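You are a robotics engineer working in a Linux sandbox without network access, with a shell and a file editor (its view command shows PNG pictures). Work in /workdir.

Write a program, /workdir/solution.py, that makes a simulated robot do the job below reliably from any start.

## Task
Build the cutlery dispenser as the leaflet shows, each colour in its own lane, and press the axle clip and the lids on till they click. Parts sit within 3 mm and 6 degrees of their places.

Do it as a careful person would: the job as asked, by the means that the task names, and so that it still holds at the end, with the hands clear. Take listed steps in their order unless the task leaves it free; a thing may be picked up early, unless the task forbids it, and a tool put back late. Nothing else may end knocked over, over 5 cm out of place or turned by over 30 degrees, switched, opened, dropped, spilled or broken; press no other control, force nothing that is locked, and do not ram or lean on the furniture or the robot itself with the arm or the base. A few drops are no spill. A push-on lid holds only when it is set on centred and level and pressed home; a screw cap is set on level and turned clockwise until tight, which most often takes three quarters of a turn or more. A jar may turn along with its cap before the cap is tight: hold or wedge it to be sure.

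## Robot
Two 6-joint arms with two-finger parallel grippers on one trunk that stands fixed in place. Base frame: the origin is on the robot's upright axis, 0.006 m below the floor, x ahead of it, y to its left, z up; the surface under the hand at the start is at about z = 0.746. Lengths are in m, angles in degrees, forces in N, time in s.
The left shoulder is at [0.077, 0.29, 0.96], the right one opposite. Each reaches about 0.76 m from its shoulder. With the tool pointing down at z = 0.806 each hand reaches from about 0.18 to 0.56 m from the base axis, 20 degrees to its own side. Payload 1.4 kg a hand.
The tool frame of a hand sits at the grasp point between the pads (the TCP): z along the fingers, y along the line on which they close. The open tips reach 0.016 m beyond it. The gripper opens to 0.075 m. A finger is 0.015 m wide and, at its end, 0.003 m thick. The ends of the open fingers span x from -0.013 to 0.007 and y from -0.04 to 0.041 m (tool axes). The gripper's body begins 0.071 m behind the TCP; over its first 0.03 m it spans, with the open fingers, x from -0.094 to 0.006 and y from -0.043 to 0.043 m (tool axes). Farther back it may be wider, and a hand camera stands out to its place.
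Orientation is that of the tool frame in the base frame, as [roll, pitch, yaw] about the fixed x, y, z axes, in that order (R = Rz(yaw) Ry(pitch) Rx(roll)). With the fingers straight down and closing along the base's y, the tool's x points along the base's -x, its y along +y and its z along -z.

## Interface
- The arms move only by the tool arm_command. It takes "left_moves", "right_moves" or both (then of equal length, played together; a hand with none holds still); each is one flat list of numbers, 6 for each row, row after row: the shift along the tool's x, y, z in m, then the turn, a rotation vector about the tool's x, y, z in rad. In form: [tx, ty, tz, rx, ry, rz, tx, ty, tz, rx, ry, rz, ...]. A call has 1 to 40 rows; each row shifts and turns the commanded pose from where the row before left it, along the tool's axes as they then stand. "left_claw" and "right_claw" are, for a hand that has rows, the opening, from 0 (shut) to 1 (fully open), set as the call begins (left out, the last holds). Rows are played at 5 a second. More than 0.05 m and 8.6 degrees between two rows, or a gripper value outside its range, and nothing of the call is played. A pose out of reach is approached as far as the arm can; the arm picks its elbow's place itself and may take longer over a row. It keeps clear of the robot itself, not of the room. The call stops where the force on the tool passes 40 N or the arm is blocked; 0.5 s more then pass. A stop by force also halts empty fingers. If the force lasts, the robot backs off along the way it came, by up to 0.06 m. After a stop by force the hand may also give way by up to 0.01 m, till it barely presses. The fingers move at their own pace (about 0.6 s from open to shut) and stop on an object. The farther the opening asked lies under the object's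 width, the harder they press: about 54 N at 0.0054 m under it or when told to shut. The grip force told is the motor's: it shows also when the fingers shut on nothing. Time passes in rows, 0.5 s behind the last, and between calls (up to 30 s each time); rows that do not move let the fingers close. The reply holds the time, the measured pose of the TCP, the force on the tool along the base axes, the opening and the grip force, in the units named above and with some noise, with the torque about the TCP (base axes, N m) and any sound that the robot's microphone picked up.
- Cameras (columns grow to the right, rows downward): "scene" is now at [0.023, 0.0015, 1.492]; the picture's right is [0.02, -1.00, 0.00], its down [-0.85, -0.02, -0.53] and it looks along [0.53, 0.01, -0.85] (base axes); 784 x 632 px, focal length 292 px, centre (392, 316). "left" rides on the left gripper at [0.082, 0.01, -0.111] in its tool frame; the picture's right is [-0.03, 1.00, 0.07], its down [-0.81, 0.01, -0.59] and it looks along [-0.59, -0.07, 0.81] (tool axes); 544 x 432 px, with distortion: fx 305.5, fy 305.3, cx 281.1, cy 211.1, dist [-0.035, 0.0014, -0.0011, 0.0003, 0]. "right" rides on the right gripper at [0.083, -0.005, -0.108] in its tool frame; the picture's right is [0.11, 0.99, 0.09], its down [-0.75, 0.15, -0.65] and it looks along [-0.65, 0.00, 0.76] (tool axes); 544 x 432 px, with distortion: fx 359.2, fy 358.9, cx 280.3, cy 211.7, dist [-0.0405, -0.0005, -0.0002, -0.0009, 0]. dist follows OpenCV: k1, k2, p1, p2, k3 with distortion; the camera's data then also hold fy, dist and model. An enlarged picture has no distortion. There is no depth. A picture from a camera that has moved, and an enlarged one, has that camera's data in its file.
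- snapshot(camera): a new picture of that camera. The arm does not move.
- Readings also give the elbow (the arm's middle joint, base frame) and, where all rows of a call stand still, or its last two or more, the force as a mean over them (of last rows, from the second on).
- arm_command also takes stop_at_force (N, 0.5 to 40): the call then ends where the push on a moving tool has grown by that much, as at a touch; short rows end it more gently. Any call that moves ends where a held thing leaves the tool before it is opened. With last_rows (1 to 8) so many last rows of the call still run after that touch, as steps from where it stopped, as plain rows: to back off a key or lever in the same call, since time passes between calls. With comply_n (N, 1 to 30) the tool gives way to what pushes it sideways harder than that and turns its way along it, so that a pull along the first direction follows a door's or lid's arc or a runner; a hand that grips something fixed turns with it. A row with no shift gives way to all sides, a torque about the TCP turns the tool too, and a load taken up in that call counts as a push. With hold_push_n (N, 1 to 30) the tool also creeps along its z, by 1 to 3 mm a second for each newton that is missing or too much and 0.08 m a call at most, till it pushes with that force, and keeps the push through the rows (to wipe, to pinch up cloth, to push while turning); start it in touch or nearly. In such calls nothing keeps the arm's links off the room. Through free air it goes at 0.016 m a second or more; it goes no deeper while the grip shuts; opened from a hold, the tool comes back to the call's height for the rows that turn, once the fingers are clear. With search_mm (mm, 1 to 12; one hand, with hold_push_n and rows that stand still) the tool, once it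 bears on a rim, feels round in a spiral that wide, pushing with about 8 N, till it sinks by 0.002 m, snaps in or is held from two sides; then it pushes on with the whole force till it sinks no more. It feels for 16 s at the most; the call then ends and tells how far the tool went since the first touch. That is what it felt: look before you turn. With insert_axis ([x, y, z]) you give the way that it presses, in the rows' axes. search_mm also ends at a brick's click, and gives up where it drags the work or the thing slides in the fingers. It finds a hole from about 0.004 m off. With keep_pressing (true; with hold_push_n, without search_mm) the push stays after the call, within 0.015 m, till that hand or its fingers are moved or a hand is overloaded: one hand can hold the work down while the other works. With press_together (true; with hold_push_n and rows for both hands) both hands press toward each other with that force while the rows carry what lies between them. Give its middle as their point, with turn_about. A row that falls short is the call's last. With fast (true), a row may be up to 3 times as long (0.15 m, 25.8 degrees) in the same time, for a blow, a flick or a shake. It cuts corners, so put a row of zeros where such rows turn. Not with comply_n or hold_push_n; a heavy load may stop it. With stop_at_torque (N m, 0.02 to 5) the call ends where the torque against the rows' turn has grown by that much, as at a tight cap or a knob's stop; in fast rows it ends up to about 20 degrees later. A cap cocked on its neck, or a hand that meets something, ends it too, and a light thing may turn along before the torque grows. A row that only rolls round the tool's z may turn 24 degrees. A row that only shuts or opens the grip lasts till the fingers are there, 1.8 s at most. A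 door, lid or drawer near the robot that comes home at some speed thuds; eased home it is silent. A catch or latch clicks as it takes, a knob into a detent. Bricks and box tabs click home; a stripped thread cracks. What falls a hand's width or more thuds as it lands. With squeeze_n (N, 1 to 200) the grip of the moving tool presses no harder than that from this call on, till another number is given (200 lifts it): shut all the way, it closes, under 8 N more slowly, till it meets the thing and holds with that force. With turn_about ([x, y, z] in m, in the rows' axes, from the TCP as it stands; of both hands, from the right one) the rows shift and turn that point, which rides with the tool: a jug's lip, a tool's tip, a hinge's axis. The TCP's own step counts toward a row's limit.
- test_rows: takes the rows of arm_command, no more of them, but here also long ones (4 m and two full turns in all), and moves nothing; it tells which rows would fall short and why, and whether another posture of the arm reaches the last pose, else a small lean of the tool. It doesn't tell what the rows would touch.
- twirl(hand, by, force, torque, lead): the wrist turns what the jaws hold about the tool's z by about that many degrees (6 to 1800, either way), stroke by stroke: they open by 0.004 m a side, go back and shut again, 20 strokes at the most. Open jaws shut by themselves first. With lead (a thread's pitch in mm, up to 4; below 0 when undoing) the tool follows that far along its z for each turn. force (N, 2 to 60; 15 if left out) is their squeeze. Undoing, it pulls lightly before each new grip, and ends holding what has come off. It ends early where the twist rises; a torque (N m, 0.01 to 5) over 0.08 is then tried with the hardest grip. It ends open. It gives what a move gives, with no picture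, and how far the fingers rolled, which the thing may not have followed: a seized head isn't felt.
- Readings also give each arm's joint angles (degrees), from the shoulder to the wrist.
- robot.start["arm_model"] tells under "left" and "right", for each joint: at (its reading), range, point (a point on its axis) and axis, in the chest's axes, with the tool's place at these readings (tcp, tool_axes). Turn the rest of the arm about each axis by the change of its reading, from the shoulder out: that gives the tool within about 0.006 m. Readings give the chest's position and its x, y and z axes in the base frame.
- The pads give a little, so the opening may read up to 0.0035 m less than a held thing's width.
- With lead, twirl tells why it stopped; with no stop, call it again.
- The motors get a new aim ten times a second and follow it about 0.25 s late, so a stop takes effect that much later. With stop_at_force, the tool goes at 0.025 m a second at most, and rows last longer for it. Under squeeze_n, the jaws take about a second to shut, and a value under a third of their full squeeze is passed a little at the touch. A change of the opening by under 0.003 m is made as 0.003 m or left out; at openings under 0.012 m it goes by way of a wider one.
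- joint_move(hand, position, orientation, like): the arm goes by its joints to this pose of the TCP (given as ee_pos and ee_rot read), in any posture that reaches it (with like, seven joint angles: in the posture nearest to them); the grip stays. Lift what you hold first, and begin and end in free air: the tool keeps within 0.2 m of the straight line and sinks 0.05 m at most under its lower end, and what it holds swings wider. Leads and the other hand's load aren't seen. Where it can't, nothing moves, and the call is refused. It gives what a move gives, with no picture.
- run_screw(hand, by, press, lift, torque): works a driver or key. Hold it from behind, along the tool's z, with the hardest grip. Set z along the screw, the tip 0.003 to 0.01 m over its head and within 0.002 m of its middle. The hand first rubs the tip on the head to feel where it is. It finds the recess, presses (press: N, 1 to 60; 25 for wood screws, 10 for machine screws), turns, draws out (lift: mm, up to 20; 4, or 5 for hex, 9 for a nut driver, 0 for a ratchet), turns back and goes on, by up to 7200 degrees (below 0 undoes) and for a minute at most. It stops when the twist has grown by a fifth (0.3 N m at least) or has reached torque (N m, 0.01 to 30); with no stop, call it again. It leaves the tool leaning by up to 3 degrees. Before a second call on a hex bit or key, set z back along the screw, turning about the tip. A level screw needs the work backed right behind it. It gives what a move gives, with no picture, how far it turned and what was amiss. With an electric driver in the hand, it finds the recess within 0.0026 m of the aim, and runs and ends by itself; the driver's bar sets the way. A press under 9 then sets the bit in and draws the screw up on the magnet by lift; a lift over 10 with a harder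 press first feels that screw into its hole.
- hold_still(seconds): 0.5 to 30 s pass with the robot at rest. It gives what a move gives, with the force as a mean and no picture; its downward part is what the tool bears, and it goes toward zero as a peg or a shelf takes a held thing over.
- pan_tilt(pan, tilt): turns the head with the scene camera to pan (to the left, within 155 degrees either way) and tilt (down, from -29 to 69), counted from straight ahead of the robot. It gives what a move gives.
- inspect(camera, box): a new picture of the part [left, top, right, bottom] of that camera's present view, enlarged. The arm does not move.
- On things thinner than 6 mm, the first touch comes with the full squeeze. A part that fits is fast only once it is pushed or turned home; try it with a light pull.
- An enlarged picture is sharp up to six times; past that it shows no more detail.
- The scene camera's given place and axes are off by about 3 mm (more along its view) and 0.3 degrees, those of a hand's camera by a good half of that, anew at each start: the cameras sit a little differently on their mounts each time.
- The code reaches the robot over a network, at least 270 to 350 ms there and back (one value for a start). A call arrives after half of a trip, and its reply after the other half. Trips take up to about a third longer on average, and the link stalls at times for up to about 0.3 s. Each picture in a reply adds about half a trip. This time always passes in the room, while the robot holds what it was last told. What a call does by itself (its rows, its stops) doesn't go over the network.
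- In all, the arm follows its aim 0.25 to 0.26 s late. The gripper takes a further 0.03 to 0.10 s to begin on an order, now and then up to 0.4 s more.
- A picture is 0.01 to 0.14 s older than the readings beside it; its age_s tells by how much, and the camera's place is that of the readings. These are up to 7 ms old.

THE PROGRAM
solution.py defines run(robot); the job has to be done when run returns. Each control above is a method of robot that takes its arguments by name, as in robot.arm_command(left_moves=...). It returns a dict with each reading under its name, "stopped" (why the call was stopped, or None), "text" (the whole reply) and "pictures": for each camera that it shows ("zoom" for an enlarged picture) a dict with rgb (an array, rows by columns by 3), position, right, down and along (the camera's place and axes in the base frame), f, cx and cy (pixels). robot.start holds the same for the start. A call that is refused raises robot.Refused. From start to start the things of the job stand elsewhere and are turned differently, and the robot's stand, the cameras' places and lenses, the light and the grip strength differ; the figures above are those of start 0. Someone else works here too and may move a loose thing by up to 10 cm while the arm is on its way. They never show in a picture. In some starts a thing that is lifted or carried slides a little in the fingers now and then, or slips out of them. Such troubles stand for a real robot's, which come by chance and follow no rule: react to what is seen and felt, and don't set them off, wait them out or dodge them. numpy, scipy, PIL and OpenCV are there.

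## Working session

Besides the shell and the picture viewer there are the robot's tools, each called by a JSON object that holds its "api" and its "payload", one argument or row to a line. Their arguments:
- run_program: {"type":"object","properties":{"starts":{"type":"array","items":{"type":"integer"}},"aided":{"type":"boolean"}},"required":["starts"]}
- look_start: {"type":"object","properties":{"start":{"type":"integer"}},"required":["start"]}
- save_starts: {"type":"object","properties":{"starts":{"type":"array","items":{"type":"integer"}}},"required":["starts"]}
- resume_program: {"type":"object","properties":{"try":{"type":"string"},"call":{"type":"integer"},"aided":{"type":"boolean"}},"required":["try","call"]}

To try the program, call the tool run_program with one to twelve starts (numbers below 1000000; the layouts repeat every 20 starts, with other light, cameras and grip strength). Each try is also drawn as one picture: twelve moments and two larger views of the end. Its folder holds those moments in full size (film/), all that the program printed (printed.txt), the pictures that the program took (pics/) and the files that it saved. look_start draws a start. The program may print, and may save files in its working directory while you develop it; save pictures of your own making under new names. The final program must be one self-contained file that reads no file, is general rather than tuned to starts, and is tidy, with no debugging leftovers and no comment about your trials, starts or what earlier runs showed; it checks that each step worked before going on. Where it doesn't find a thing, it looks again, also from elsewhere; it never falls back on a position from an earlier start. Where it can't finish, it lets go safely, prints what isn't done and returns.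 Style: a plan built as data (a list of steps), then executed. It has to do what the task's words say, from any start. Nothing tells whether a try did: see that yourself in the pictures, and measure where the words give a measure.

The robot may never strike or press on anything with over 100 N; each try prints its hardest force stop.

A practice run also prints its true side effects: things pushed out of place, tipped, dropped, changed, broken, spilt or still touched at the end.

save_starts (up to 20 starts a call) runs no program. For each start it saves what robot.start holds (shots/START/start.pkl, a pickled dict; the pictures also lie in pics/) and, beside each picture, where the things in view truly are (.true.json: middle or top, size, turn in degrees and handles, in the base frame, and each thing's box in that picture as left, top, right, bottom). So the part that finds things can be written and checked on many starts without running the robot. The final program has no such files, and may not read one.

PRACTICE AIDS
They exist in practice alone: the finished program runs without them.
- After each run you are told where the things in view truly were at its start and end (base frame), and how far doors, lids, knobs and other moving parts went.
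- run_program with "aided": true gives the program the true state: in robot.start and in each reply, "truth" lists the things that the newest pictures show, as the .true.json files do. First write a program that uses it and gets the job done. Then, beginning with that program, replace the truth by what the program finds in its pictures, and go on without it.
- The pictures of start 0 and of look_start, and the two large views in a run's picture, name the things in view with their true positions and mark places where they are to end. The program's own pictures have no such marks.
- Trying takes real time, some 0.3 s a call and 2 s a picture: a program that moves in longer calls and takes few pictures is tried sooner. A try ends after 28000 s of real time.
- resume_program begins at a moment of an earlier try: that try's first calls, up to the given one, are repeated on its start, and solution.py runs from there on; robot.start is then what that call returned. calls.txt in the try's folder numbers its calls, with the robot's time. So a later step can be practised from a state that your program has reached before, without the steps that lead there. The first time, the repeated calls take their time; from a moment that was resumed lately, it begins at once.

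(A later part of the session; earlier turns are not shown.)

View /workdir/tmp/all.png

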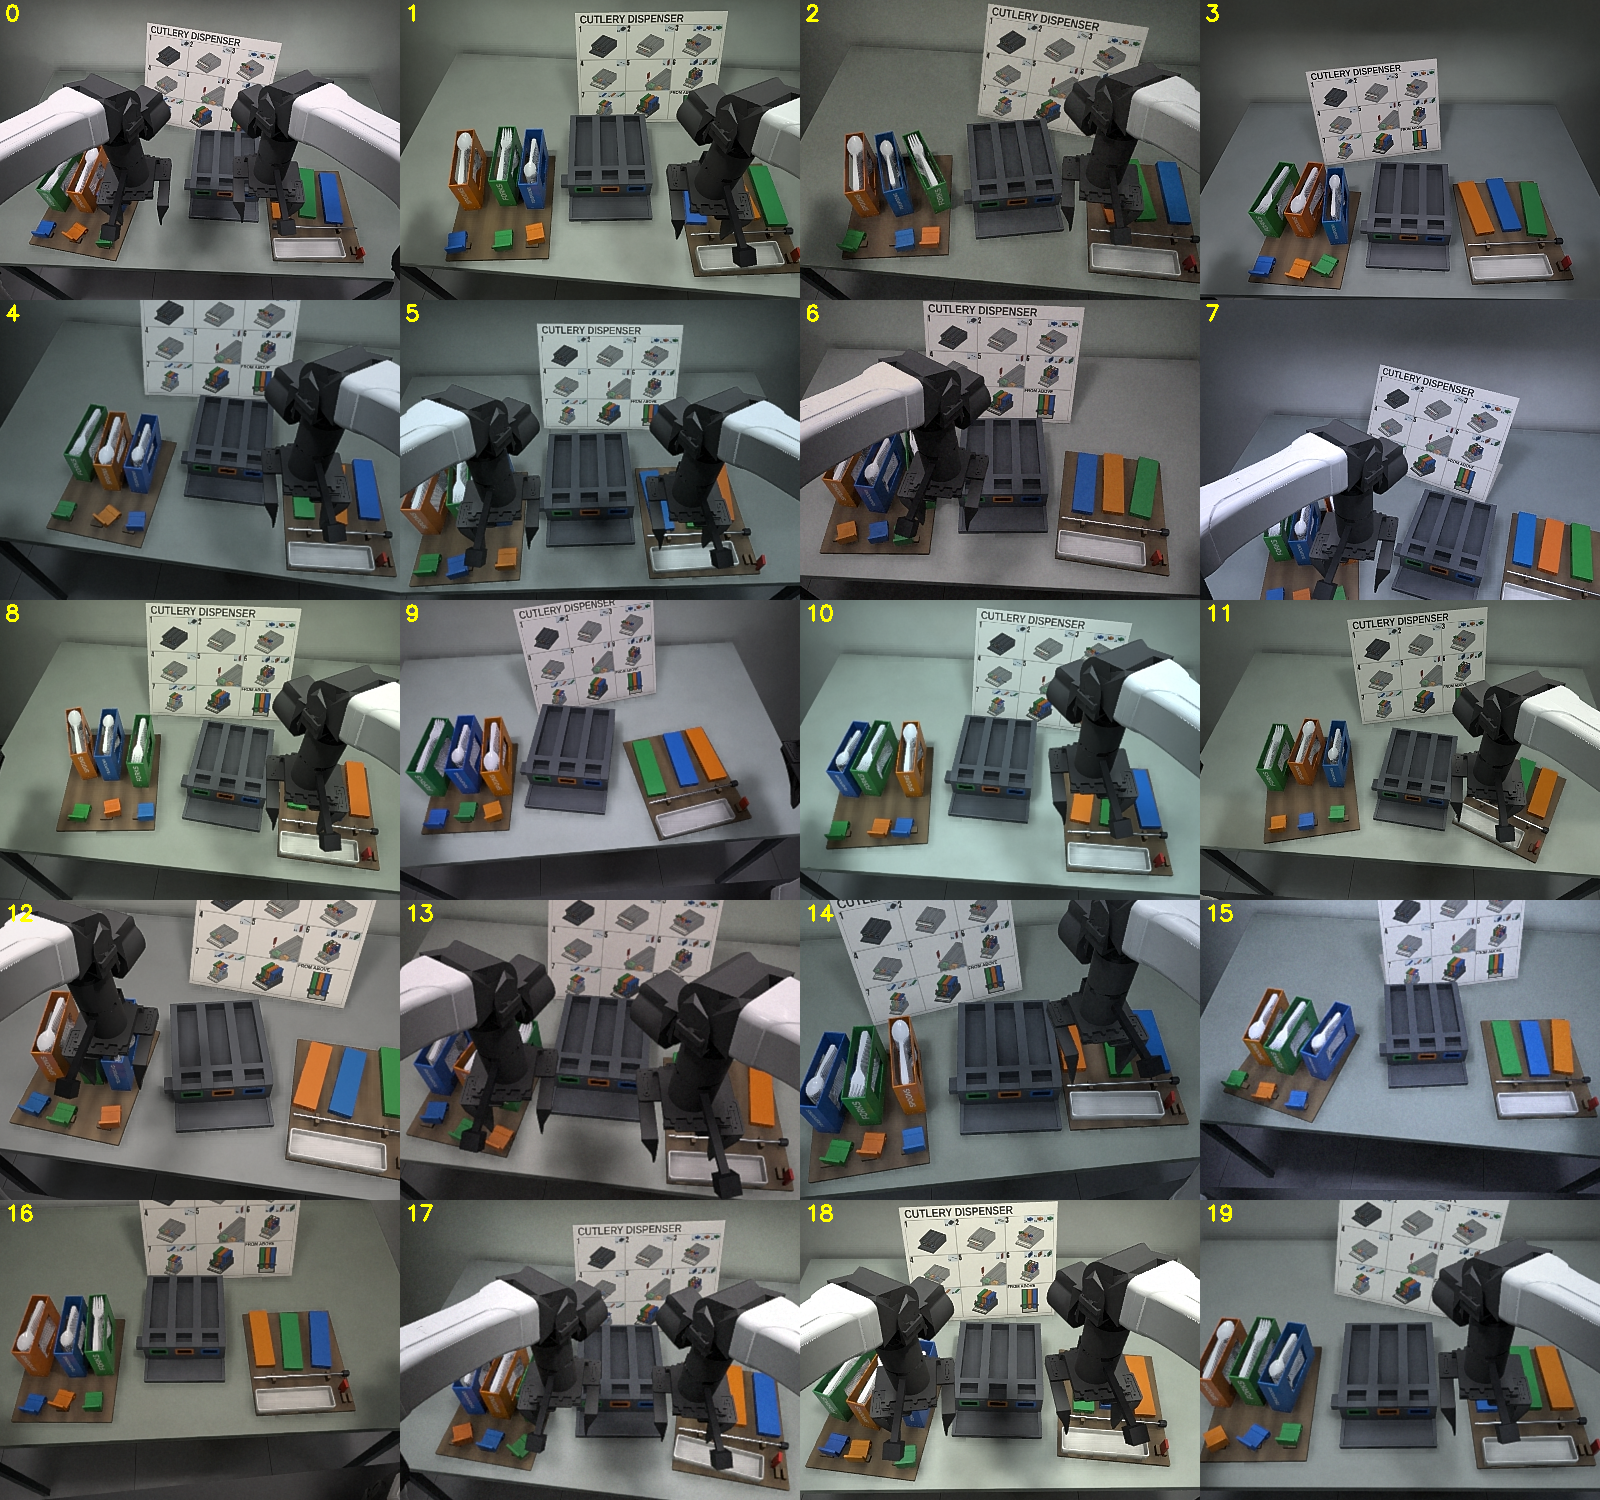

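```bash
cd /workdir; python3 -c "
import pickle,json,numpy as np
for i in range(20):
    s=pickle.load(open(f'shots/{i}/start.pkl','rb'))
    p=s['pictures']['scene']
    print(i,s['left_ee_pos'],s['left_ee_rot'],s['right_ee_pos'],s['right_ee_rot'],s['head pan, tilt'],p['position'],p['f'],p['rgb'].shape, s['pictures']['left']['f'],s['pictures']['right']['f'],s['chest position'])
from collections import defaultdict
D=defaultdict(list)
for i in range(20):
    seen=set()
    for c in ['scene','left','right']:
      for t in json.load(open(f'shots/{i}/pics/000_{c}.true.json'))['things']:
        if t['name'] in seen: continue
        seen.add(t['name'])
        D[t['name']].append((i,t['centre'],t['size'],t['yaw'],t['tilt'],t['foot_top_z'],[k for k in t if k not in ('name','centre','size','yaw','tilt','foot_top_z','box')]))
for k,v in D.items():
    if 'orange' in k or 'blue' in k: continue
    print(k)
    for x in v: print('  ',*x)
"
```

```text
0 [0.3048, 0.13, 0.987] [-179.5, -0.2, 179.3] [0.3117, -0.1117, 0.9865] [179.4, -0.5, -179.3] [1.3, 57.9] [0.023  0.0015 1.492 ] 292.1 (632, 784, 3) 305.5 359.2 [0.0, 0.0002, 0.9598]
1 [0.2752, 0.4468, 0.9877] [179.6, 0.0, -179.5] [0.2893, -0.1643, 0.9892] [179.5, -0.6, -179.6] [1.3, 57.8] [0.0231 0.0015 1.4922] 328.5 (632, 784, 3) 331.9 311.4 [-0.0001, 0.0, 0.9601]
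2 [0.276, 0.4475, 0.973] [-179.9, -0.4, -179.3] [0.303, -0.1335, 0.9752] [179.4, -0.2, -179.2] [3.4, 58.4] [0.0223 0.004  1.4914] 342.8 (632, 784, 3) 352.4 323.0 [-0.0001, -0.0002, 0.96]
3 [0.2722, 0.45, 0.9911] [179.6, -0.1, -179.7] [0.2556, -0.4758, 0.9892] [-179.0, 0.3, 179.3] [-0.4, 52.8] [ 2.8300e-02 -5.0000e-04  1.4984e+00] 297.1 (632, 784, 3) 309.6 322.9 [0.0001, -0.0, 0.96]
4 [0.2721, 0.4504, 0.9802] [179.3, -0.1, -179.3] [0.3023, -0.1356, 0.9809] [179.5, -0.3, -179.2] [2.1, 59.0] [0.0217 0.0025 1.4907] 358.9 (632, 784, 3) 351.1 312.7 [0.0002, -0.0001, 0.9601]
5 [0.3005, 0.1423, 0.9826] [-179.6, 0.0, 179.3] [0.2915, -0.1618, 0.9818] [179.5, -0.4, -179.8] [-2.8, 55.9] [ 0.0251 -0.0036  1.4945] 329.1 (632, 784, 3) 338.0 313.9 [0.0001, -0.0001, 0.96]
6 [0.3084, 0.1216, 0.9789] [-179.6, -0.3, 179.2] [0.266, -0.4618, 0.9758] [-179.9, -0.3, 179.3] [4.5, 57.8] [0.0229 0.0054 1.4922] 351.6 (632, 784, 3) 367.1 304.4 [-0.0, 0.0002, 0.9599]
7 [0.312, 0.1181, 0.9907] [179.8, 0.2, 179.2] [0.2541, -0.4714, 1.0178] [-179.6, 0.0, 179.3] [5.7, 48.2] [0.0323 0.0079 1.5046] 344.5 (632, 784, 3) 314.3 334.7 [0.0, -0.0002, 0.96]
8 [0.2729, 0.4488, 0.9822] [179.6, -0.3, -179.3] [0.3035, -0.1345, 0.9855] [179.6, -0.2, -179.3] [5.2, 59.0] [0.0215 0.0061 1.4907] 330.1 (632, 784, 3) 363.4 310.1 [0.0001, -0.0, 0.9599]
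9 [0.246, 0.4809, 0.9902] [179.9, -0.2, -179.4] [0.2775, -0.4421, 0.9883] [-179.4, -0.6, 179.3] [-3.7, 61.4] [ 0.0189 -0.0042  1.488 ] 300.0 (632, 784, 3) 330.1 337.7 [-0.0002, 0.0001, 0.96]
10 [0.2658, 0.4647, 0.9851] [179.5, -0.1, -179.5] [0.3007, -0.1391, 1.019] [179.4, -0.4, -179.3] [0.6, 57.7] [2.3300e-02 7.0000e-04 1.4924e+00] 333.2 (632, 784, 3) 357.5 328.1 [-0.0, -0.0, 0.96]
11 [0.2603, 0.4687, 0.9809] [179.7, -0.2, -179.2] [0.308, -0.124, 0.9841] [179.5, -0.3, -179.3] [4.2, 58.7] [0.0219 0.005  1.491 ] 309.1 (632, 784, 3) 324.7 342.4 [0.0001, -0.0, 0.96]
12 [0.3343, 0.2105, 0.9832] [179.8, -0.1, 179.8] [0.2762, -0.4461, 0.9816] [-180.0, -0.6, 179.3] [9.6, 60.2] [0.0198 0.0111 1.4888] 384.5 (632, 784, 3) 298.2 362.1 [0.0, 0.0, 0.96]
13 [0.2951, 0.1555, 0.9814] [-179.7, -0.5, 179.7] [0.2538, -0.0932, 1.014] [179.6, -0.4, -179.3] [4.4, 58.1] [0.0226 0.0053 1.4919] 385.1 (632, 784, 3) 315.4 296.0 [-0.0, 0.0001, 0.9601]
14 [0.3, 0.3972, 0.9827] [179.6, -1.1, -179.4] [0.3189, -0.2316, 1.0142] [179.5, -0.1, -179.7] [-12.3, 60.0] [ 0.0191 -0.0142  1.4896] 368.9 (632, 784, 3) 333.3 321.0 [0.0001, 0.0001, 0.9601]
15 [0.2756, 0.4468, 0.9886] [179.9, -0.7, -179.3] [0.2504, -0.4818, 0.9881] [-179.4, -0.2, 179.4] [1.3, 62.4] [0.0178 0.0015 1.4868] 323.6 (632, 784, 3) 344.9 381.1 [0.0001, -0.0, 0.96]
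16 [0.274, 0.4519, 0.9841] [179.7, -0.4, -179.6] [0.2546, -0.4794, 0.9857] [-179.9, -0.2, 179.2] [-5.7, 64.2] [ 0.0154 -0.0061  1.4848] 340.3 (632, 784, 3) 350.2 332.4 [-0.0, -0.0002, 0.96]
17 [0.3121, 0.1105, 0.989] [-179.3, -0.1, 179.4] [0.3121, -0.1143, 0.9875] [-179.8, 0.0, -179.2] [5.0, 56.5] [0.0242 0.0062 1.4937] 333.3 (632, 784, 3) 336.0 340.7 [0.0001, -0.0003, 0.9601]
18 [0.311, 0.1165, 0.9833] [-179.6, -0.2, 179.3] [0.2915, -0.1598, 1.0081] [179.4, -0.5, -179.5] [-3.6, 57.4] [ 0.0234 -0.0044  1.4927] 349.7 (632, 784, 3) 309.9 301.1 [0.0, 0.0003, 0.9601]
19 [0.2727, 0.4505, 1.0197] [179.4, -0.2, -179.3] [0.3034, -0.1334, 0.986] [179.3, -0.3, -179.5] [-3.2, 57.1] [ 0.0237 -0.0039  1.493 ] 380.6 (632, 784, 3) 342.7 323.5 [-0.0001, -0.0, 0.9601]
dispenser stand
   0 [0.579, -0.052, 0.784] [0.219, 0.287, 0.076] -93.0 0 [0.746, 0.822] []
   1 [0.599, 0.009, 0.788] [0.235, 0.308, 0.081] -88.0 0 [0.747, 0.828] []
   2 [0.554, 0.014, 0.772] [0.239, 0.313, 0.082] -81.0 0 [0.731, 0.814] []
   3 [0.54, -0.014, 0.788] [0.248, 0.324, 0.085] -93.0 0 [0.745, 0.831] []
   4 [0.625, -0.034, 0.778] [0.217, 0.284, 0.075] -96.0 0 [0.741, 0.815] []
   5 [0.577, 0.01, 0.78] [0.247, 0.323, 0.085] -91.0 0 [0.738, 0.823] []
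   6 [0.573, 0.056, 0.776] [0.236, 0.309, 0.081] -85.0 0 [0.735, 0.817] []
   7 [0.55, -0.039, 0.787] [0.215, 0.282, 0.074] -103.0 0 [0.75, 0.824] []
   8 [0.56, -0.012, 0.783] [0.219, 0.287, 0.076] -96.0 0 [0.745, 0.82] []
   9 [0.576, 0.054, 0.791] [0.247, 0.323, 0.085] -100.0 0 [0.748, 0.833] []
   10 [0.601, 0.034, 0.785] [0.227, 0.297, 0.078] -96.0 0 [0.746, 0.825] []
   11 [0.545, 0.009, 0.781] [0.215, 0.282, 0.074] -96.0 0 [0.744, 0.819] []
   12 [0.54, 0.071, 0.781] [0.234, 0.306, 0.081] -77.0 0 [0.741, 0.822] []
   13 [0.606, 0.053, 0.78] [0.234, 0.307, 0.081] -92.0 0 [0.739, 0.82] []
   14 [0.528, -0.128, 0.788] [0.247, 0.324, 0.085] -99.0 0 [0.746, 0.831] []
   15 [0.608, -0.041, 0.789] [0.229, 0.3, 0.079] -86.0 0 [0.749, 0.828] []
   16 [0.584, -0.014, 0.785] [0.219, 0.287, 0.075] -96.0 0 [0.747, 0.823] []
   17 [0.588, 0.025, 0.786] [0.245, 0.321, 0.084] -85.0 0 [0.743, 0.828] []
   18 [0.569, -0.021, 0.781] [0.236, 0.31, 0.082] -95.0 0 [0.74, 0.822] []
   19 [0.548, 0.006, 0.783] [0.231, 0.303, 0.08] -93.0 0 [0.743, 0.823] []
catch tray
   0 [0.344, -0.275, 0.765] [0.182, 0.055, 0.021] 91.0 0 [0.755, 0.776] []
   1 [0.344, -0.311, 0.768] [0.195, 0.06, 0.023] 96.0 0 [0.756, 0.779] []
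   2 [0.342, -0.284, 0.752] [0.198, 0.06, 0.023] 87.0 0 [0.741, 0.764] []
   3 [0.371, -0.287, 0.767] [0.205, 0.063, 0.024] 92.0 0 [0.755, 0.779] []
   4 [0.337, -0.259, 0.76] [0.18, 0.055, 0.021] 88.0 0 [0.749, 0.77] []
   5 [0.362, -0.246, 0.759] [0.205, 0.063, 0.024] 92.0 0 [0.748, 0.771] []
   6 [0.387, -0.194, 0.756] [0.196, 0.06, 0.023] 85.0 0 [0.745, 0.767] []
   7 [0.419, -0.266, 0.769] [0.179, 0.055, 0.021] 78.0 0 [0.758, 0.779] []
   8 [0.37, -0.242, 0.764] [0.182, 0.055, 0.021] 87.0 0 [0.753, 0.774] []
   9 [0.36, -0.279, 0.77] [0.205, 0.062, 0.024] 102.0 0 [0.758, 0.781] []
   10 [0.341, -0.248, 0.766] [0.188, 0.057, 0.022] 86.0 0 [0.755, 0.777] []
   11 [0.409, -0.197, 0.763] [0.179, 0.055, 0.021] 65.0 0 [0.753, 0.773] []
   12 [0.376, -0.207, 0.761] [0.194, 0.059, 0.022] 88.0 0 [0.75, 0.773] []
   13 [0.344, -0.208, 0.76] [0.194, 0.059, 0.023] 91.0 0 [0.748, 0.771] []
   14 [0.375, -0.356, 0.767] [0.205, 0.063, 0.024] 78.0 0 [0.755, 0.779] []
   15 [0.402, -0.328, 0.769] [0.19, 0.058, 0.022] 92.0 0 [0.758, 0.78] []
   16 [0.357, -0.262, 0.766] [0.182, 0.055, 0.021] 87.0 0 [0.756, 0.777] []
   17 [0.385, -0.231, 0.765] [0.203, 0.062, 0.024] 78.0 0 [0.753, 0.776] []
   18 [0.376, -0.264, 0.761] [0.196, 0.06, 0.023] -99.0 0 [0.75, 0.772] []
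   19 [0.364, -0.293, 0.763] [0.192, 0.059, 0.022] 88.0 0 [0.752, 0.774] []
green lever
   0 [0.366, 0.265, 0.772] [0.038, 0.05, 0.033] -90.0 1 [0.755, 0.789] []
   1 [0.375, 0.253, 0.773] [0.041, 0.053, 0.035] -80.0 1 [0.755, 0.791] []
   2 [0.356, 0.379, 0.758] [0.042, 0.054, 0.035] -100.0 1 [0.739, 0.776] []
   3 [0.383, 0.203, 0.772] [0.043, 0.056, 0.037] -115.0 2 [0.753, 0.791] []
   4 [0.434, 0.347, 0.765] [0.038, 0.049, 0.032] -100.0 0 [0.749, 0.781] []
   5 [0.372, 0.39, 0.766] [0.043, 0.056, 0.037] -89.0 1 [0.747, 0.784] []
   6 [0.388, 0.263, 0.763] [0.041, 0.054, 0.035] -74.0 0 [0.745, 0.78] []
   7 [0.393, 0.201, 0.774] [0.038, 0.049, 0.032] -66.0 0 [0.758, 0.79] []
   8 [0.41, 0.348, 0.771] [0.038, 0.05, 0.033] -90.0 1 [0.754, 0.787] []
   9 [0.424, 0.333, 0.776] [0.043, 0.056, 0.037] -94.0 0 [0.757, 0.794] []
   10 [0.406, 0.406, 0.773] [0.04, 0.052, 0.034] -89.0 0 [0.756, 0.79] []
   11 [0.415, 0.209, 0.769] [0.038, 0.049, 0.032] -83.0 0 [0.753, 0.785] []
   12 [0.363, 0.379, 0.767] [0.041, 0.053, 0.035] -96.0 1 [0.749, 0.785] []
   13 [0.389, 0.321, 0.765] [0.041, 0.053, 0.035] -111.0 1 [0.747, 0.783] []
   14 [0.391, 0.256, 0.772] [0.043, 0.056, 0.037] -112.0 1 [0.753, 0.791] []
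   15 [0.461, 0.439, 0.774] [0.04, 0.052, 0.034] -102.0 1 [0.757, 0.792] []
   16 [0.402, 0.209, 0.772] [0.038, 0.05, 0.032] -92.0 0 [0.756, 0.788] []
   17 [0.374, 0.234, 0.77] [0.043, 0.056, 0.036] -126.0 2 [0.751, 0.789] []
   18 [0.37, 0.191, 0.767] [0.041, 0.054, 0.035] -87.0 1 [0.749, 0.784] []
   19 [0.434, 0.216, 0.769] [0.04, 0.052, 0.034] -99.0 1 [0.751, 0.786] []
green magazine
   0 [0.535, 0.403, 0.808] [0.042, 0.168, 0.105] 76.0 0 [0.755, 0.86] []
   1 [0.569, 0.266, 0.812] [0.045, 0.181, 0.113] -87.0 0 [0.756, 0.869] []
   2 [0.535, 0.222, 0.798] [0.046, 0.183, 0.115] -60.0 0 [0.74, 0.855] []
   3 [0.573, 0.356, 0.813] [0.048, 0.19, 0.119] 78.0 0 [0.754, 0.873] []
   4 [0.606, 0.308, 0.801] [0.042, 0.167, 0.104] 79.0 0 [0.749, 0.853] []
   5 [0.568, 0.321, 0.807] [0.047, 0.19, 0.119] 99.0 0 [0.747, 0.866] []
   6 [0.553, 0.25, 0.801] [0.045, 0.181, 0.113] -74.0 0 [0.745, 0.858] []
   7 [0.561, 0.381, 0.81] [0.041, 0.165, 0.103] 105.0 0 [0.758, 0.862] []
   8 [0.591, 0.219, 0.807] [0.042, 0.168, 0.105] 94.0 0 [0.754, 0.859] []
   9 [0.578, 0.418, 0.817] [0.047, 0.189, 0.118] -99.0 0 [0.757, 0.876] []
   10 [0.602, 0.337, 0.81] [0.044, 0.174, 0.109] 83.0 0 [0.756, 0.865] []
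   11 [0.562, 0.401, 0.805] [0.041, 0.166, 0.103] -89.0 0 [0.753, 0.856] []
   12 [0.545, 0.349, 0.806] [0.045, 0.18, 0.112] 95.0 0 [0.75, 0.862] []
   13 [0.541, 0.229, 0.804] [0.045, 0.18, 0.113] -100.0 0 [0.748, 0.861] []
   14 [0.541, 0.177, 0.814] [0.047, 0.19, 0.119] 82.0 0 [0.754, 0.873] []
   15 [0.57, 0.293, 0.812] [0.044, 0.176, 0.11] 73.0 0 [0.758, 0.867] []
   16 [0.559, 0.183, 0.808] [0.042, 0.168, 0.105] -91.0 0 [0.756, 0.861] []
   17 [0.541, 0.215, 0.811] [0.047, 0.188, 0.118] -95.0 0 [0.752, 0.869] []
   18 [0.565, 0.327, 0.806] [0.045, 0.182, 0.114] -115.0 0 [0.749, 0.863] []
   19 [0.606, 0.29, 0.807] [0.044, 0.178, 0.111] -101.0 0 [0.752, 0.863] []
lever axle
   0 [0.406, -0.303, 0.771] [0.017, 0.017, 0.232] 0.0 90 [0.761, 0.781] []
   1 [0.405, -0.327, 0.774] [0.018, 0.018, 0.25] -177.0 90 [0.763, 0.785] []
   2 [0.408, -0.317, 0.758] [0.019, 0.019, 0.253] 177.0 90 [0.747, 0.769] []
   3 [0.442, -0.315, 0.773] [0.019, 0.019, 0.263] -178.0 90 [0.762, 0.785] []
   4 [0.398, -0.288, 0.765] [0.017, 0.017, 0.23] 178.0 90 [0.755, 0.775] []
   5 [0.423, -0.271, 0.766] [0.019, 0.019, 0.262] 180.0 90 [0.754, 0.777] []
   6 [0.45, -0.229, 0.762] [0.019, 0.019, 0.25] 175.0 90 [0.751, 0.773] []
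   7 [0.473, -0.305, 0.774] [0.017, 0.017, 0.228] 168.0 90 [0.764, 0.784] []
   8 [0.43, -0.273, 0.77] [0.017, 0.017, 0.232] 177.0 90 [0.759, 0.78] []
   9 [0.435, -0.291, 0.776] [0.019, 0.019, 0.262] -170.0 90 [0.765, 0.787] []
   10 [0.404, -0.278, 0.772] [0.018, 0.018, 0.241] 178.0 90 [0.761, 0.783] []
   11 [0.453, -0.247, 0.769] [0.017, 0.017, 0.229] 155.0 90 [0.759, 0.779] []
   12 [0.441, -0.238, 0.767] [0.018, 0.018, 0.248] 178.0 90 [0.757, 0.778] []
   13 [0.41, -0.236, 0.766] [0.018, 0.018, 0.249] -179.0 90 [0.755, 0.777] []
   14 [0.426, -0.392, 0.774] [0.019, 0.019, 0.262] 171.0 90 [0.762, 0.785] []
   15 [0.468, -0.354, 0.775] [0.018, 0.018, 0.243] -178.0 90 [0.764, 0.786] []
   16 [0.418, -0.293, 0.772] [0.017, 0.017, 0.232] 177.0 90 [0.762, 0.782] []
   17 [0.441, -0.27, 0.771] [0.019, 0.019, 0.26] 174.0 90 [0.76, 0.782] []
   18 [0.434, -0.299, 0.767] [0.019, 0.019, 0.251] 171.0 90 [0.756, 0.778] []
   19 [0.431, -0.311, 0.769] [0.018, 0.018, 0.245] 178.0 90 [0.758, 0.78] []
green magazine lid
   0 [0.529, -0.303, 0.762] [0.048, 0.174, 0.015] -98.0 0 [0.755, 0.77] []
   1 [0.526, -0.422, 0.765] [0.051, 0.187, 0.016] 93.0 0 [0.756, 0.773] []
   2 [0.547, -0.323, 0.749] [0.052, 0.19, 0.017] -84.0 0 [0.741, 0.757] []
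   3 [0.569, -0.401, 0.764] [0.054, 0.197, 0.017] 83.0 0 [0.755, 0.772] []
   4 [0.521, -0.218, 0.757] [0.047, 0.172, 0.015] 89.0 0 [0.749, 0.764] []
   5 [0.543, -0.284, 0.756] [0.054, 0.196, 0.017] 84.0 0 [0.748, 0.765] []
   6 [0.575, -0.319, 0.753] [0.051, 0.187, 0.016] -104.0 0 [0.745, 0.761] []
   7 [0.581, -0.39, 0.766] [0.047, 0.171, 0.015] 78.0 0 [0.758, 0.773] []
   8 [0.565, -0.21, 0.761] [0.048, 0.174, 0.015] 82.0 0 [0.753, 0.769] []
   9 [0.539, -0.18, 0.766] [0.054, 0.196, 0.017] 96.0 0 [0.758, 0.775] []
   10 [0.517, -0.286, 0.763] [0.05, 0.18, 0.016] -103.0 0 [0.755, 0.771] []
   11 [0.567, -0.302, 0.76] [0.047, 0.171, 0.015] 69.0 0 [0.753, 0.768] []
   12 [0.574, -0.337, 0.758] [0.051, 0.186, 0.016] -91.0 0 [0.75, 0.766] []
   13 [0.549, -0.151, 0.757] [0.051, 0.186, 0.016] 89.0 0 [0.748, 0.765] []
   14 [0.549, -0.42, 0.764] [0.054, 0.196, 0.017] -101.0 0 [0.755, 0.773] []
   15 [0.581, -0.276, 0.766] [0.05, 0.182, 0.016] 93.0 0 [0.758, 0.774] []
   16 [0.528, -0.292, 0.763] [0.048, 0.174, 0.015] 82.0 0 [0.756, 0.771] []
   17 [0.592, -0.206, 0.761] [0.053, 0.195, 0.017] 79.0 0 [0.753, 0.77] []
   18 [0.56, -0.251, 0.758] [0.052, 0.188, 0.017] 80.0 0 [0.75, 0.766] []
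   19 [0.562, -0.33, 0.76] [0.05, 0.184, 0.016] 87.0 0 [0.752, 0.768] []
axle clip
   0 [0.328, -0.403, 0.775] [0.006, 0.021, 0.04] 96.0 0 [0.755, 0.795] []
   1 [0.345, -0.438, 0.778] [0.006, 0.023, 0.043] 93.0 0 [0.756, 0.8] []
   2 [0.337, -0.405, 0.763] [0.006, 0.023, 0.044] 97.0 0 [0.741, 0.784] []
   3 [0.376, -0.43, 0.778] [0.006, 0.024, 0.045] 92.0 0 [0.755, 0.801] []
   4 [0.33, -0.365, 0.769] [0.006, 0.021, 0.04] 91.0 0 [0.749, 0.789] []
   5 [0.335, -0.398, 0.77] [0.006, 0.024, 0.045] 79.0 0 [0.748, 0.793] []
   6 [0.368, -0.313, 0.766] [0.006, 0.023, 0.043] -80.0 0 [0.745, 0.788] []
   7 [0.393, -0.388, 0.778] [0.006, 0.021, 0.039] 78.0 0 [0.758, 0.798] []
   8 [0.359, -0.349, 0.773] [0.006, 0.021, 0.04] 91.0 0 [0.753, 0.794] []
   9 [0.387, -0.415, 0.78] [0.006, 0.024, 0.045] -80.0 0 [0.758, 0.803] []
   10 [0.331, -0.361, 0.776] [0.006, 0.022, 0.042] 91.0 0 [0.755, 0.797] []
   11 [0.356, -0.31, 0.772] [0.006, 0.021, 0.04] -116.0 0 [0.753, 0.792] []
   12 [0.371, -0.343, 0.772] [0.006, 0.022, 0.043] 88.0 0 [0.75, 0.793] []
   13 [0.33, -0.344, 0.77] [0.006, 0.023, 0.043] 93.0 0 [0.748, 0.791] []
   14 [0.356, -0.474, 0.778] [0.006, 0.024, 0.045] 71.0 0 [0.755, 0.801] []
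   15 [0.399, -0.461, 0.779] [0.006, 0.022, 0.042] 95.0 0 [0.758, 0.8] []
   16 [0.373, -0.382, 0.776] [0.006, 0.021, 0.04] 93.0 0 [0.756, 0.796] []
   17 [0.384, -0.362, 0.775] [0.006, 0.024, 0.045] 75.0 0 [0.753, 0.798] []
   18 [0.351, -0.394, 0.771] [0.006, 0.023, 0.043] 81.0 0 [0.75, 0.793] []
   19 [0.359, -0.43, 0.773] [0.006, 0.022, 0.042] 89.0 0 [0.752, 0.794] []
axle board
   0 [0.467, -0.303, 0.759] [0.239, 0.306, 0.027] -90.0 0 [0.746, 0.773] []
   1 [0.47, -0.323, 0.762] [0.257, 0.329, 0.029] -87.0 0 [0.747, 0.776] []
   2 [0.474, -0.32, 0.746] [0.261, 0.334, 0.029] -93.0 0 [0.731, 0.76] []
   3 [0.51, -0.312, 0.761] [0.27, 0.346, 0.03] -88.0 0 [0.745, 0.776] []
   4 [0.458, -0.29, 0.754] [0.237, 0.303, 0.027] -92.0 0 [0.741, 0.767] []
   5 [0.491, -0.271, 0.753] [0.269, 0.345, 0.03] -90.0 0 [0.738, 0.768] []
   6 [0.515, -0.235, 0.75] [0.257, 0.329, 0.029] -95.0 0 [0.735, 0.764] []
   7 [0.531, -0.318, 0.763] [0.235, 0.301, 0.026] -102.0 0 [0.75, 0.776] []
   8 [0.491, -0.276, 0.758] [0.239, 0.306, 0.027] -93.0 0 [0.745, 0.772] []
   9 [0.503, -0.278, 0.763] [0.269, 0.344, 0.03] -80.0 0 [0.748, 0.778] []
   10 [0.467, -0.28, 0.76] [0.248, 0.317, 0.028] -92.0 0 [0.746, 0.774] []
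   11 [0.507, -0.272, 0.757] [0.235, 0.301, 0.026] -115.0 0 [0.744, 0.771] []
   12 [0.505, -0.24, 0.755] [0.255, 0.327, 0.029] -92.0 0 [0.741, 0.77] []
   13 [0.475, -0.235, 0.754] [0.256, 0.327, 0.029] -89.0 0 [0.739, 0.768] []
   14 [0.494, -0.402, 0.761] [0.27, 0.345, 0.03] -99.0 0 [0.746, 0.776] []
   15 [0.531, -0.35, 0.763] [0.25, 0.32, 0.028] -88.0 0 [0.749, 0.777] []
   16 [0.478, -0.295, 0.76] [0.239, 0.306, 0.027] -93.0 0 [0.747, 0.774] []
   17 [0.508, -0.277, 0.758] [0.267, 0.342, 0.03] -96.0 0 [0.743, 0.773] []
   18 [0.499, -0.309, 0.755] [0.258, 0.33, 0.029] -99.0 0 [0.74, 0.769] []
   19 [0.495, -0.312, 0.757] [0.252, 0.323, 0.028] -92.0 0 [0.743, 0.771] []
magazine board
   0 [0.483, 0.329, 0.755] [0.251, 0.313, 0.019] -101.0 0 [0.746, 0.765] []
   1 [0.491, 0.273, 0.756] [0.248, 0.324, 0.018] -87.0 0 [0.747, 0.765] []
   2 [0.479, 0.29, 0.74] [0.253, 0.306, 0.018] -84.0 0 [0.731, 0.749] []
   3 [0.498, 0.268, 0.754] [0.248, 0.327, 0.017] -95.0 0 [0.745, 0.762] []
   4 [0.528, 0.244, 0.749] [0.233, 0.319, 0.017] -101.0 0 [0.741, 0.758] []
   5 [0.496, 0.306, 0.747] [0.258, 0.335, 0.019] -89.0 0 [0.738, 0.757] []
   6 [0.498, 0.337, 0.745] [0.255, 0.316, 0.019] -86.0 0 [0.735, 0.754] []
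   7 [0.498, 0.288, 0.758] [0.231, 0.324, 0.017] -79.0 0 [0.75, 0.767] []
   8 [0.534, 0.298, 0.754] [0.247, 0.323, 0.018] -84.0 0 [0.745, 0.763] []
   9 [0.52, 0.335, 0.757] [0.233, 0.3, 0.019] -91.0 0 [0.748, 0.767] []
   10 [0.53, 0.321, 0.756] [0.247, 0.317, 0.019] -86.0 0 [0.746, 0.765] []
   11 [0.508, 0.306, 0.753] [0.253, 0.328, 0.017] -76.0 0 [0.744, 0.761] []
   12 [0.486, 0.362, 0.75] [0.254, 0.324, 0.018] -93.0 0 [0.741, 0.759] []
   13 [0.506, 0.319, 0.748] [0.234, 0.296, 0.018] -99.0 0 [0.739, 0.757] []
   14 [0.493, 0.192, 0.754] [0.25, 0.311, 0.017] -92.0 0 [0.746, 0.763] []
   15 [0.531, 0.303, 0.758] [0.259, 0.296, 0.017] -109.0 0 [0.749, 0.766] []
   16 [0.514, 0.27, 0.756] [0.235, 0.305, 0.017] -96.0 0 [0.747, 0.764] []
   17 [0.495, 0.312, 0.752] [0.243, 0.326, 0.017] -96.0 0 [0.743, 0.76] []
   18 [0.501, 0.267, 0.749] [0.257, 0.328, 0.018] -101.0 0 [0.74, 0.758] []
   19 [0.541, 0.286, 0.752] [0.23, 0.321, 0.017] -93.0 0 [0.743, 0.76] []
```

{"api": "look_start", "payload": {
  "start": 3
}}

```text
clock: 0.0
left_ee_pos: [0.2722, 0.45, 0.9911]
left_ee_rot: [179.6, -0.1, -179.7]
left_contact_force: [1.0, 0.3, 0.5]
left_ft_torque: [-0.02, -0.02, 0.0]
left_gripper_width: 0.075
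left_gripper_force: 0.0
left_joint angles: [-30.1, 5.3, 0.0, 96.6, 78.0, 90.4, -29.9]
left_elbow: [0.0979, 0.3221, 1.223]
right_ee_pos: [0.2556, -0.4758, 0.9892]
right_ee_rot: [-179.0, 0.3, 179.3]
right_contact_force: [-0.8, 0.3, -0.5]
right_ft_torque: [0.01, -0.02, 0.0]
right_gripper_width: 0.075
right_gripper_force: 0.0
right_joint angles: [-36.0, 4.8, 0.0, 97.5, 77.0, 90.6, -35.3]
right_elbow: [0.0938, -0.3249, 1.223]
chest position: [0.0001, -0.0, 0.96]
chest axes: [[1.0, 0.0004, 0.0], [-0.0004, 1.0, 0.0], [0.0, 0.0, 1.0]]
head pan, tilt: [-0.4, 52.8]
pictures: runs/002_start3/pics/000_scene.png, runs/002_start3/pics/000_right.png, runs/002_start3/pics/000_left.png
```

View /workdir/runs/002_start3/pics/000_scene.png

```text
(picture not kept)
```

```bash
cd /workdir; cat > solution.py <<'E'
import pickle, numpy as np
def run(robot):
    out={}
    print(robot.start.get('truth'))
    print([a for a in dir(robot)])
    def z(name,box):
        r=robot.inspect(camera='scene',box=box)
        p=r['pictures']['zoom']
        print(name,r.get('clock'),list(r.keys()),{a:(b if a!='rgb' else b.shape) for a,b in p.items()})
        out[name]=r
    z('leaf',[290,160,440,280])
    for r_ in range(3):
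        for c in range(3):
            x=325+c*42+r_*5; y=205+r_*24-c*4
            z(f'l{r_}{c}',[x-30,y-24,x+30,y+24])
    z('stand',[335,265,465,385])
    z('left',[225,265,355,400])
    z('right',[435,280,575,400])
    pickle.dump(out,open('z.pkl','wb'))
E
```

```text
(no output)
```

{"api": "run_program", "payload": {
  "starts": [3],
  "aided": true
}}

```text
start 3: the program ran to its end; ended at 6 s after 13 calls; force stops 0; side effects: none; picture: runs/003_start3/film.png
truly, at the start (base frame, m): dispenser stand middle [0.54, -0.014, 0.788], turned -93.0 degrees; catch tray middle [0.371, -0.287, 0.767], turned 92.0 degrees; green lever middle [0.383, 0.203, 0.772], turned -115.0 degrees; green magazine middle [0.573, 0.356, 0.813], turned 78.0 degrees; orange lever middle [0.372, 0.271, 0.772], turned -106.0 degrees; orange magazine middle [0.57, 0.266, 0.813], turned 81.0 degrees; blue lever middle [0.382, 0.369, 0.772], turned -97.0 degrees; blue magazine middle [0.547, 0.184, 0.813], turned -86.0 degrees; lever axle middle [0.442, -0.315, 0.773], turned -178.0 degrees; green magazine lid middle [0.569, -0.401, 0.764], turned 83.0 degrees; orange magazine lid middle [0.575, -0.225, 0.764], turned 99.0 degrees; blue magazine lid middle [0.587, -0.313, 0.764], turned 94.0 degrees; axle clip middle [0.376, -0.43, 0.778], turned 92.0 degrees; magazine board middle [0.498, 0.268, 0.754], turned -95.0 degrees; axle board middle [0.51, -0.312, 0.761], turned -88.0 degrees
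truly, at the end (base frame, m): dispenser stand middle [0.54, -0.014, 0.788], turned -93.0 degrees; catch tray middle [0.371, -0.287, 0.767], turned 92.0 degrees; green lever middle [0.383, 0.203, 0.772], turned -115.0 degrees; green magazine middle [0.573, 0.356, 0.813], turned 78.0 degrees; orange lever middle [0.372, 0.271, 0.772], turned -106.0 degrees; orange magazine middle [0.57, 0.266, 0.813], turned 81.0 degrees; blue lever middle [0.382, 0.369, 0.772], turned -97.0 degrees; blue magazine middle [0.547, 0.184, 0.813], turned -86.0 degrees; lever axle middle [0.442, -0.315, 0.773], turned -178.0 degrees; green magazine lid middle [0.569, -0.401, 0.764], turned 83.0 degrees; orange magazine lid middle [0.575, -0.225, 0.764], turned 99.0 degrees; blue magazine lid middle [0.587, -0.313, 0.764], turned 94.0 degrees; axle clip middle [0.376, -0.43, 0.778], turned 92.0 degrees; magazine board middle [0.498, 0.268, 0.754], turned -95.0 degrees; axle board middle [0.51, -0.312, 0.761], turned -88.0 degrees
: array([ 2.8300e-02, -6.0000e-04,  1.4984e+00]), 'right': array([-0.0072, -1.    ,  0.    ]), 'down': array([-0.7968,  0.0057, -0.6042]), 'along': array([ 0.6042, -0.0044, -0.7968]), 'f': 3882.2, 'cx': 104.5, 'cy': 1557.3, 'age_s': 0.021, 'rgb': (632, 784, 3)}
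l20 None ['stopped', 'text', '13.07 times; it has an f, cx and cy of its own', 'truth', 'pictures'] {'position': array([ 2.8300e-02, -6.0000e-04,  1.4984e+00]), 'right': array([-0.0072, -1.    ,  0.    ]), 'down': array([-0.7968,  0.0057, -0.6042]), 'along': array([ 0.6042, -0.0044, -0.7968]), 'f': 3882.2, 'cx': 1136.8, 'cy': 1139.2, 'age_s': 0.023, 'rgb': (632, 784, 3)}
l21 None ['stopped', 'text', '13.07 times; it has an f, cx and cy of its own', 'truth', 'pictures'] {'position': array([ 2.8300e-02, -6.0000e-04,  1.4984e+00]), 'right': array([-0.0072, -1.    ,  0.    ]), 'down': array([-0.7968,  0.0057, -0.6042]), 'along': array([ 0.6042, -0.0044, -0.7968]), 'f': 3882.2, 'cx': 588.0, 'cy': 1191.5, 'age_s': 0.048, 'rgb': (632, 784, 3)}
l22 None ['stopped', 'text', '13.07 times; it has an f, cx and cy of its own', 'truth', 'pictures'] {'position': array([ 2.8300e-02, -6.0000e-04,  1.4984e+00]), 'right': array([-0.0072, -1.    ,  0.    ]), 'down': array([-0.7968,  0.0057, -0.6042]), 'along': array([ 0.6042, -0.0044, -0.7968]), 'f': 3882.2, 'cx': 39.2, 'cy': 1243.7, 'age_s': 0.037, 'rgb': (632, 784, 3)}
stand None ['stopped', 'text', '5.27 times; it has an f, cx and cy of its own', 'truth', 'pictures'] {'position': array([ 2.8300e-02, -6.0000e-04,  1.4984e+00]), 'right': array([-0.0072, -1.    ,  0.    ]), 'down': array([-0.7968,  0.0057, -0.6042]), 'along': array([ 0.6042, -0.0044, -0.7968]), 'f': 1564.8, 'cx': 349.9, 'cy': 268.6, 'age_s': 0.029, 'rgb': (632, 784, 3)}
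left None ['stopped', 'text', '4.68 times; it has an f, cx and cy of its own', 'truth', 'pictures'] {'position': array([ 2.8300e-02, -6.0000e-04,  1.4984e+00]), 'right': array([-0.0072, -1.    ,  0.    ]), 'down': array([-0.7968,  0.0057, -0.6042]), 'along': array([ 0.6042, -0.0044, -0.7968]), 'f': 1390.9, 'cx': 869.5, 'cy': 238.8, 'age_s': 0.021, 'rgb': (632, 784, 3)}
right None ['stopped', 'text', '5.27 times; it has an f, cx and cy of its own', 'truth', 'pictures'] {'position': array([ 2.8300e-02, -6.0000e-04,  1.4984e+00]), 'right': array([-0.0072, -1.    ,  0.    ]), 'down': array([-0.7968,  0.0057, -0.6042]), 'along': array([ 0.6042, -0.0044, -0.7968]), 'f': 1564.8, 'cx': -203.1, 'cy': 189.6, 'age_s': 0.036, 'rgb': (632, 784, 3)}
```

```bash
cd /workdir; ls runs/003_start3 runs/003_start3/pics; head -c 5000 runs/003_start3/printed.txt | tail -c 2200; cat runs/003_start3/calls.txt
```

```text
runs/003_start3:
calls.txt
film
film.png
pics
printed.txt
solution.py
z.pkl

runs/003_start3/pics:
000_left.json
000_left.png
000_right.json
000_right.png
000_scene.json
000_scene.png
001_zoom.json
001_zoom.png
002_zoom.json
002_zoom.png
003_zoom.json
003_zoom.png
004_zoom.json
004_zoom.png
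005_zoom.json
005_zoom.png
006_zoom.json
006_zoom.png
007_zoom.json
007_zoom.png
008_zoom.json
008_zoom.png
009_zoom.json
009_zoom.png
010_zoom.json
010_zoom.png
011_zoom.json
011_zoom.png
013_zoom.json
013_zoom.png
014_zoom.json
014_zoom.png
0e-02, -6.0000e-04,  1.4984e+00]), 'right': array([-0.0072, -1.    ,  0.    ]), 'down': array([-0.7968,  0.0058, -0.6042]), 'along': array([ 0.6042, -0.0044, -0.7968]), 'f': 1552.9, 'cx': 533.1, 'cy': 817.8, 'age_s': 0.039, 'rgb': (632, 784, 3)}
l00 None ['stopped', 'text', '13.07 times; it has an f, cx and cy of its own', 'truth', 'pictures'] {'position': array([ 2.8300e-02, -6.0000e-04,  1.4984e+00]), 'right': array([-0.0072, -1.    ,  0.    ]), 'down': array([-0.7968,  0.0057, -0.6042]), 'along': array([ 0.6042, -0.0044, -0.7968]), 'f': 3882.2, 'cx': 1267.5, 'cy': 1766.4, 'age_s': 0.031, 'rgb': (632, 784, 3)}
l01 None ['stopped', 'text', '13.07 times; it has an f, cx and cy of its own', 'truth', 'pictures'] {'position': array([ 2.8300e-02, -6.0000e-04,  1.4984e+00]), 'right': array([-0.0072, -1.    ,  0.    ]), 'down': array([-0.7968,  0.0057, -0.6042]), 'along': array([ 0.6042, -0.0044, -0.7968]), 'f': 3882.2, 'cx': 718.7, 'cy': 1818.7, 'age_s': 0.023, 'rgb': (632, 784, 3)}
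l02 None ['stopped', 'text', '13.07 times; it has an f, cx and cy of its own', 'truth', 'pictures'] {'position': array([ 2.8300e-02, -6.0000e-04,  1.4984e+00]), 'right': array([-0.0072, -1.    ,  0.    ]), 'down': array([-0.7968,  0.0057, -0.6042]), 'along': array([ 0.6042, -0.0044, -0.7968]), 'f': 3882.2, 'cx': 169.9, 'cy': 1870.9, 'age_s': 0.048, 'rgb': (632, 784, 3)}
l10 None ['stopped', 'text', '13.07 times; it has an f, cx and cy of its own', 'truth', 'pictures'] {'position': array([ 2.8300e-02, -6.0000e-04,  1.4984e+00]), 'right': array([-0.0072, -1.    ,  0.    ]), 'down': array([-0.7968,  0.0057, -0.6042]), 'along': array([ 0.6042, -0.0044, -0.7968]), 'f': 3882.2, 'cx': 1202.1, 'cy': 1452.8, 'age_s': 0.037, 'rgb': (632, 784, 3)}
l11 None ['stopped', 'text', '13.07 times; it has an f, cx and cy of its own', 'truth', 'pictures'] {'position': array([ 2.8300e-02, -6.0000e-04,  1.4984e+00]), 'right': array([-0.0072, -1.    ,  0.    ]), 'down': array([-0.7968,  0.0057, -0.6042]), 'along': array([ 0.6042, -0.0044, -0.7968]), 'f': 3882.2, 'cx': 653.3, 'cy': 1505.1, 'age_s': 0.019, 'rgb': (632, 784, 3)}
l12 None ['stopped', 'text', '13.07 times; it has an f, cx and cy of its own', 'truth',1 0.2 s inspect
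2 0.7 s inspect
3 1.2 s inspect
4 1.7 s inspect
5 2.2 s inspect
6 2.7 s inspect
7 3.2 s inspect
8 3.7 s inspect
9 4.2 s inspect
10 4.7 s inspect
11 5.2 s inspect
12 5.7 s inspect
13 6.1 s inspect
```

View /workdir/runs/003_start3/pics/001_zoom.png

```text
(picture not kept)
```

View /workdir/runs/003_start3/pics/011_zoom.png

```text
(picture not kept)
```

View /workdir/runs/003_start3/pics/013_zoom.png

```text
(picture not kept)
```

View /workdir/runs/003_start3/pics/014_zoom.png

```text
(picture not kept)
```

View /workdir/runs/003_start3/film.png

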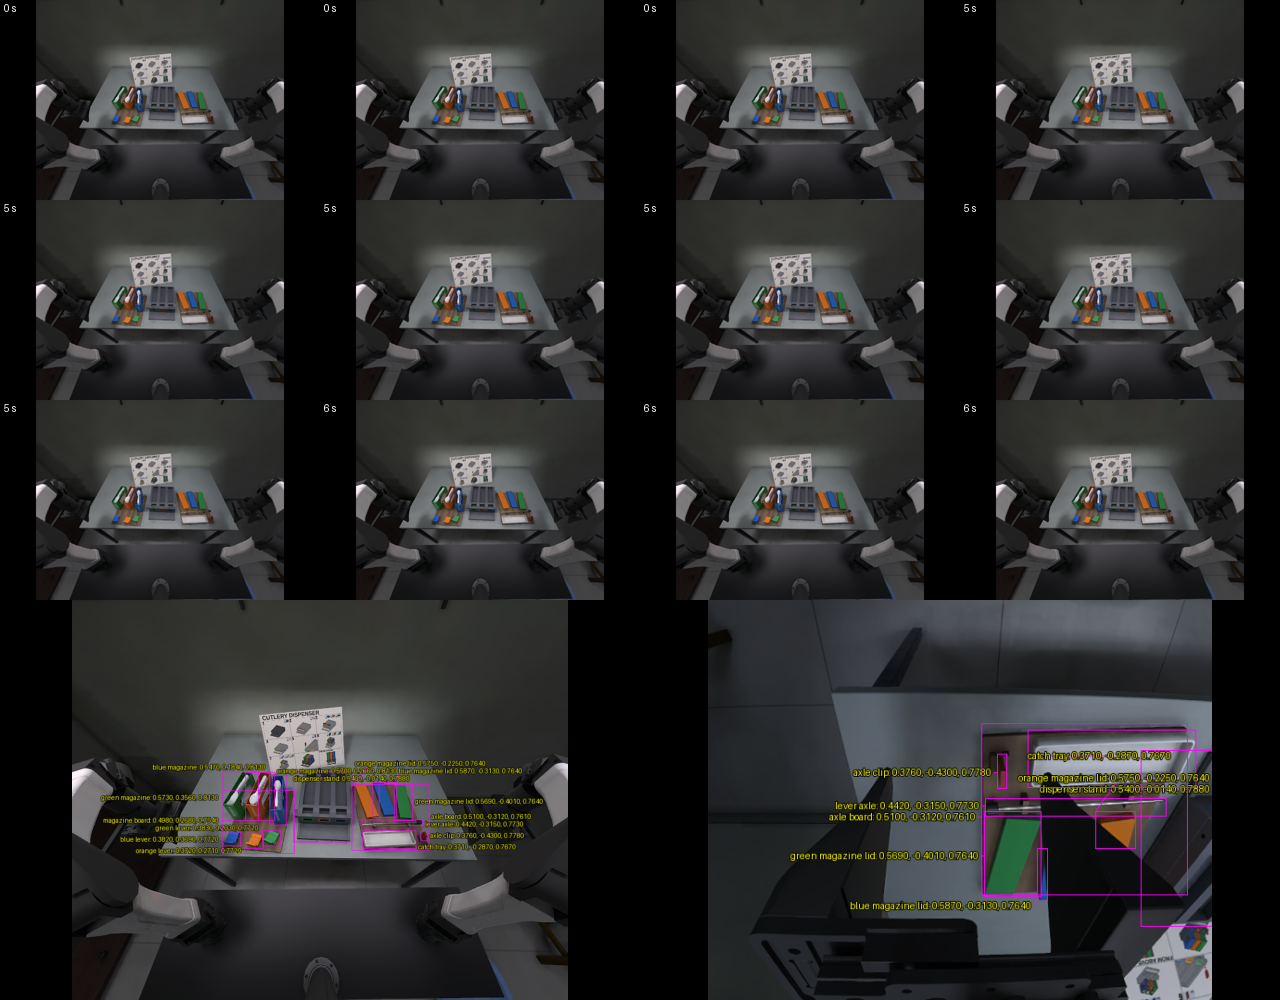

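```bash
cd /workdir; python3 -c "
import cv2,numpy as np
I=[cv2.imread(f'runs/003_start3/pics/{i:03d}_zoom.png') for i in range(2,11)]
I=[np.clip(i*1.7,0,255).astype('uint8') for i in I]
cv2.imwrite('tmp/a.png',np.vstack([np.hstack([I[2],I[3]]),np.hstack([I[4],I[5]])]))
cv2.imwrite('tmp/b.png',np.vstack([np.hstack([I[1],I[6]]),np.hstack([I[7],I[8]])]))
"
```

```text
(no output)
```

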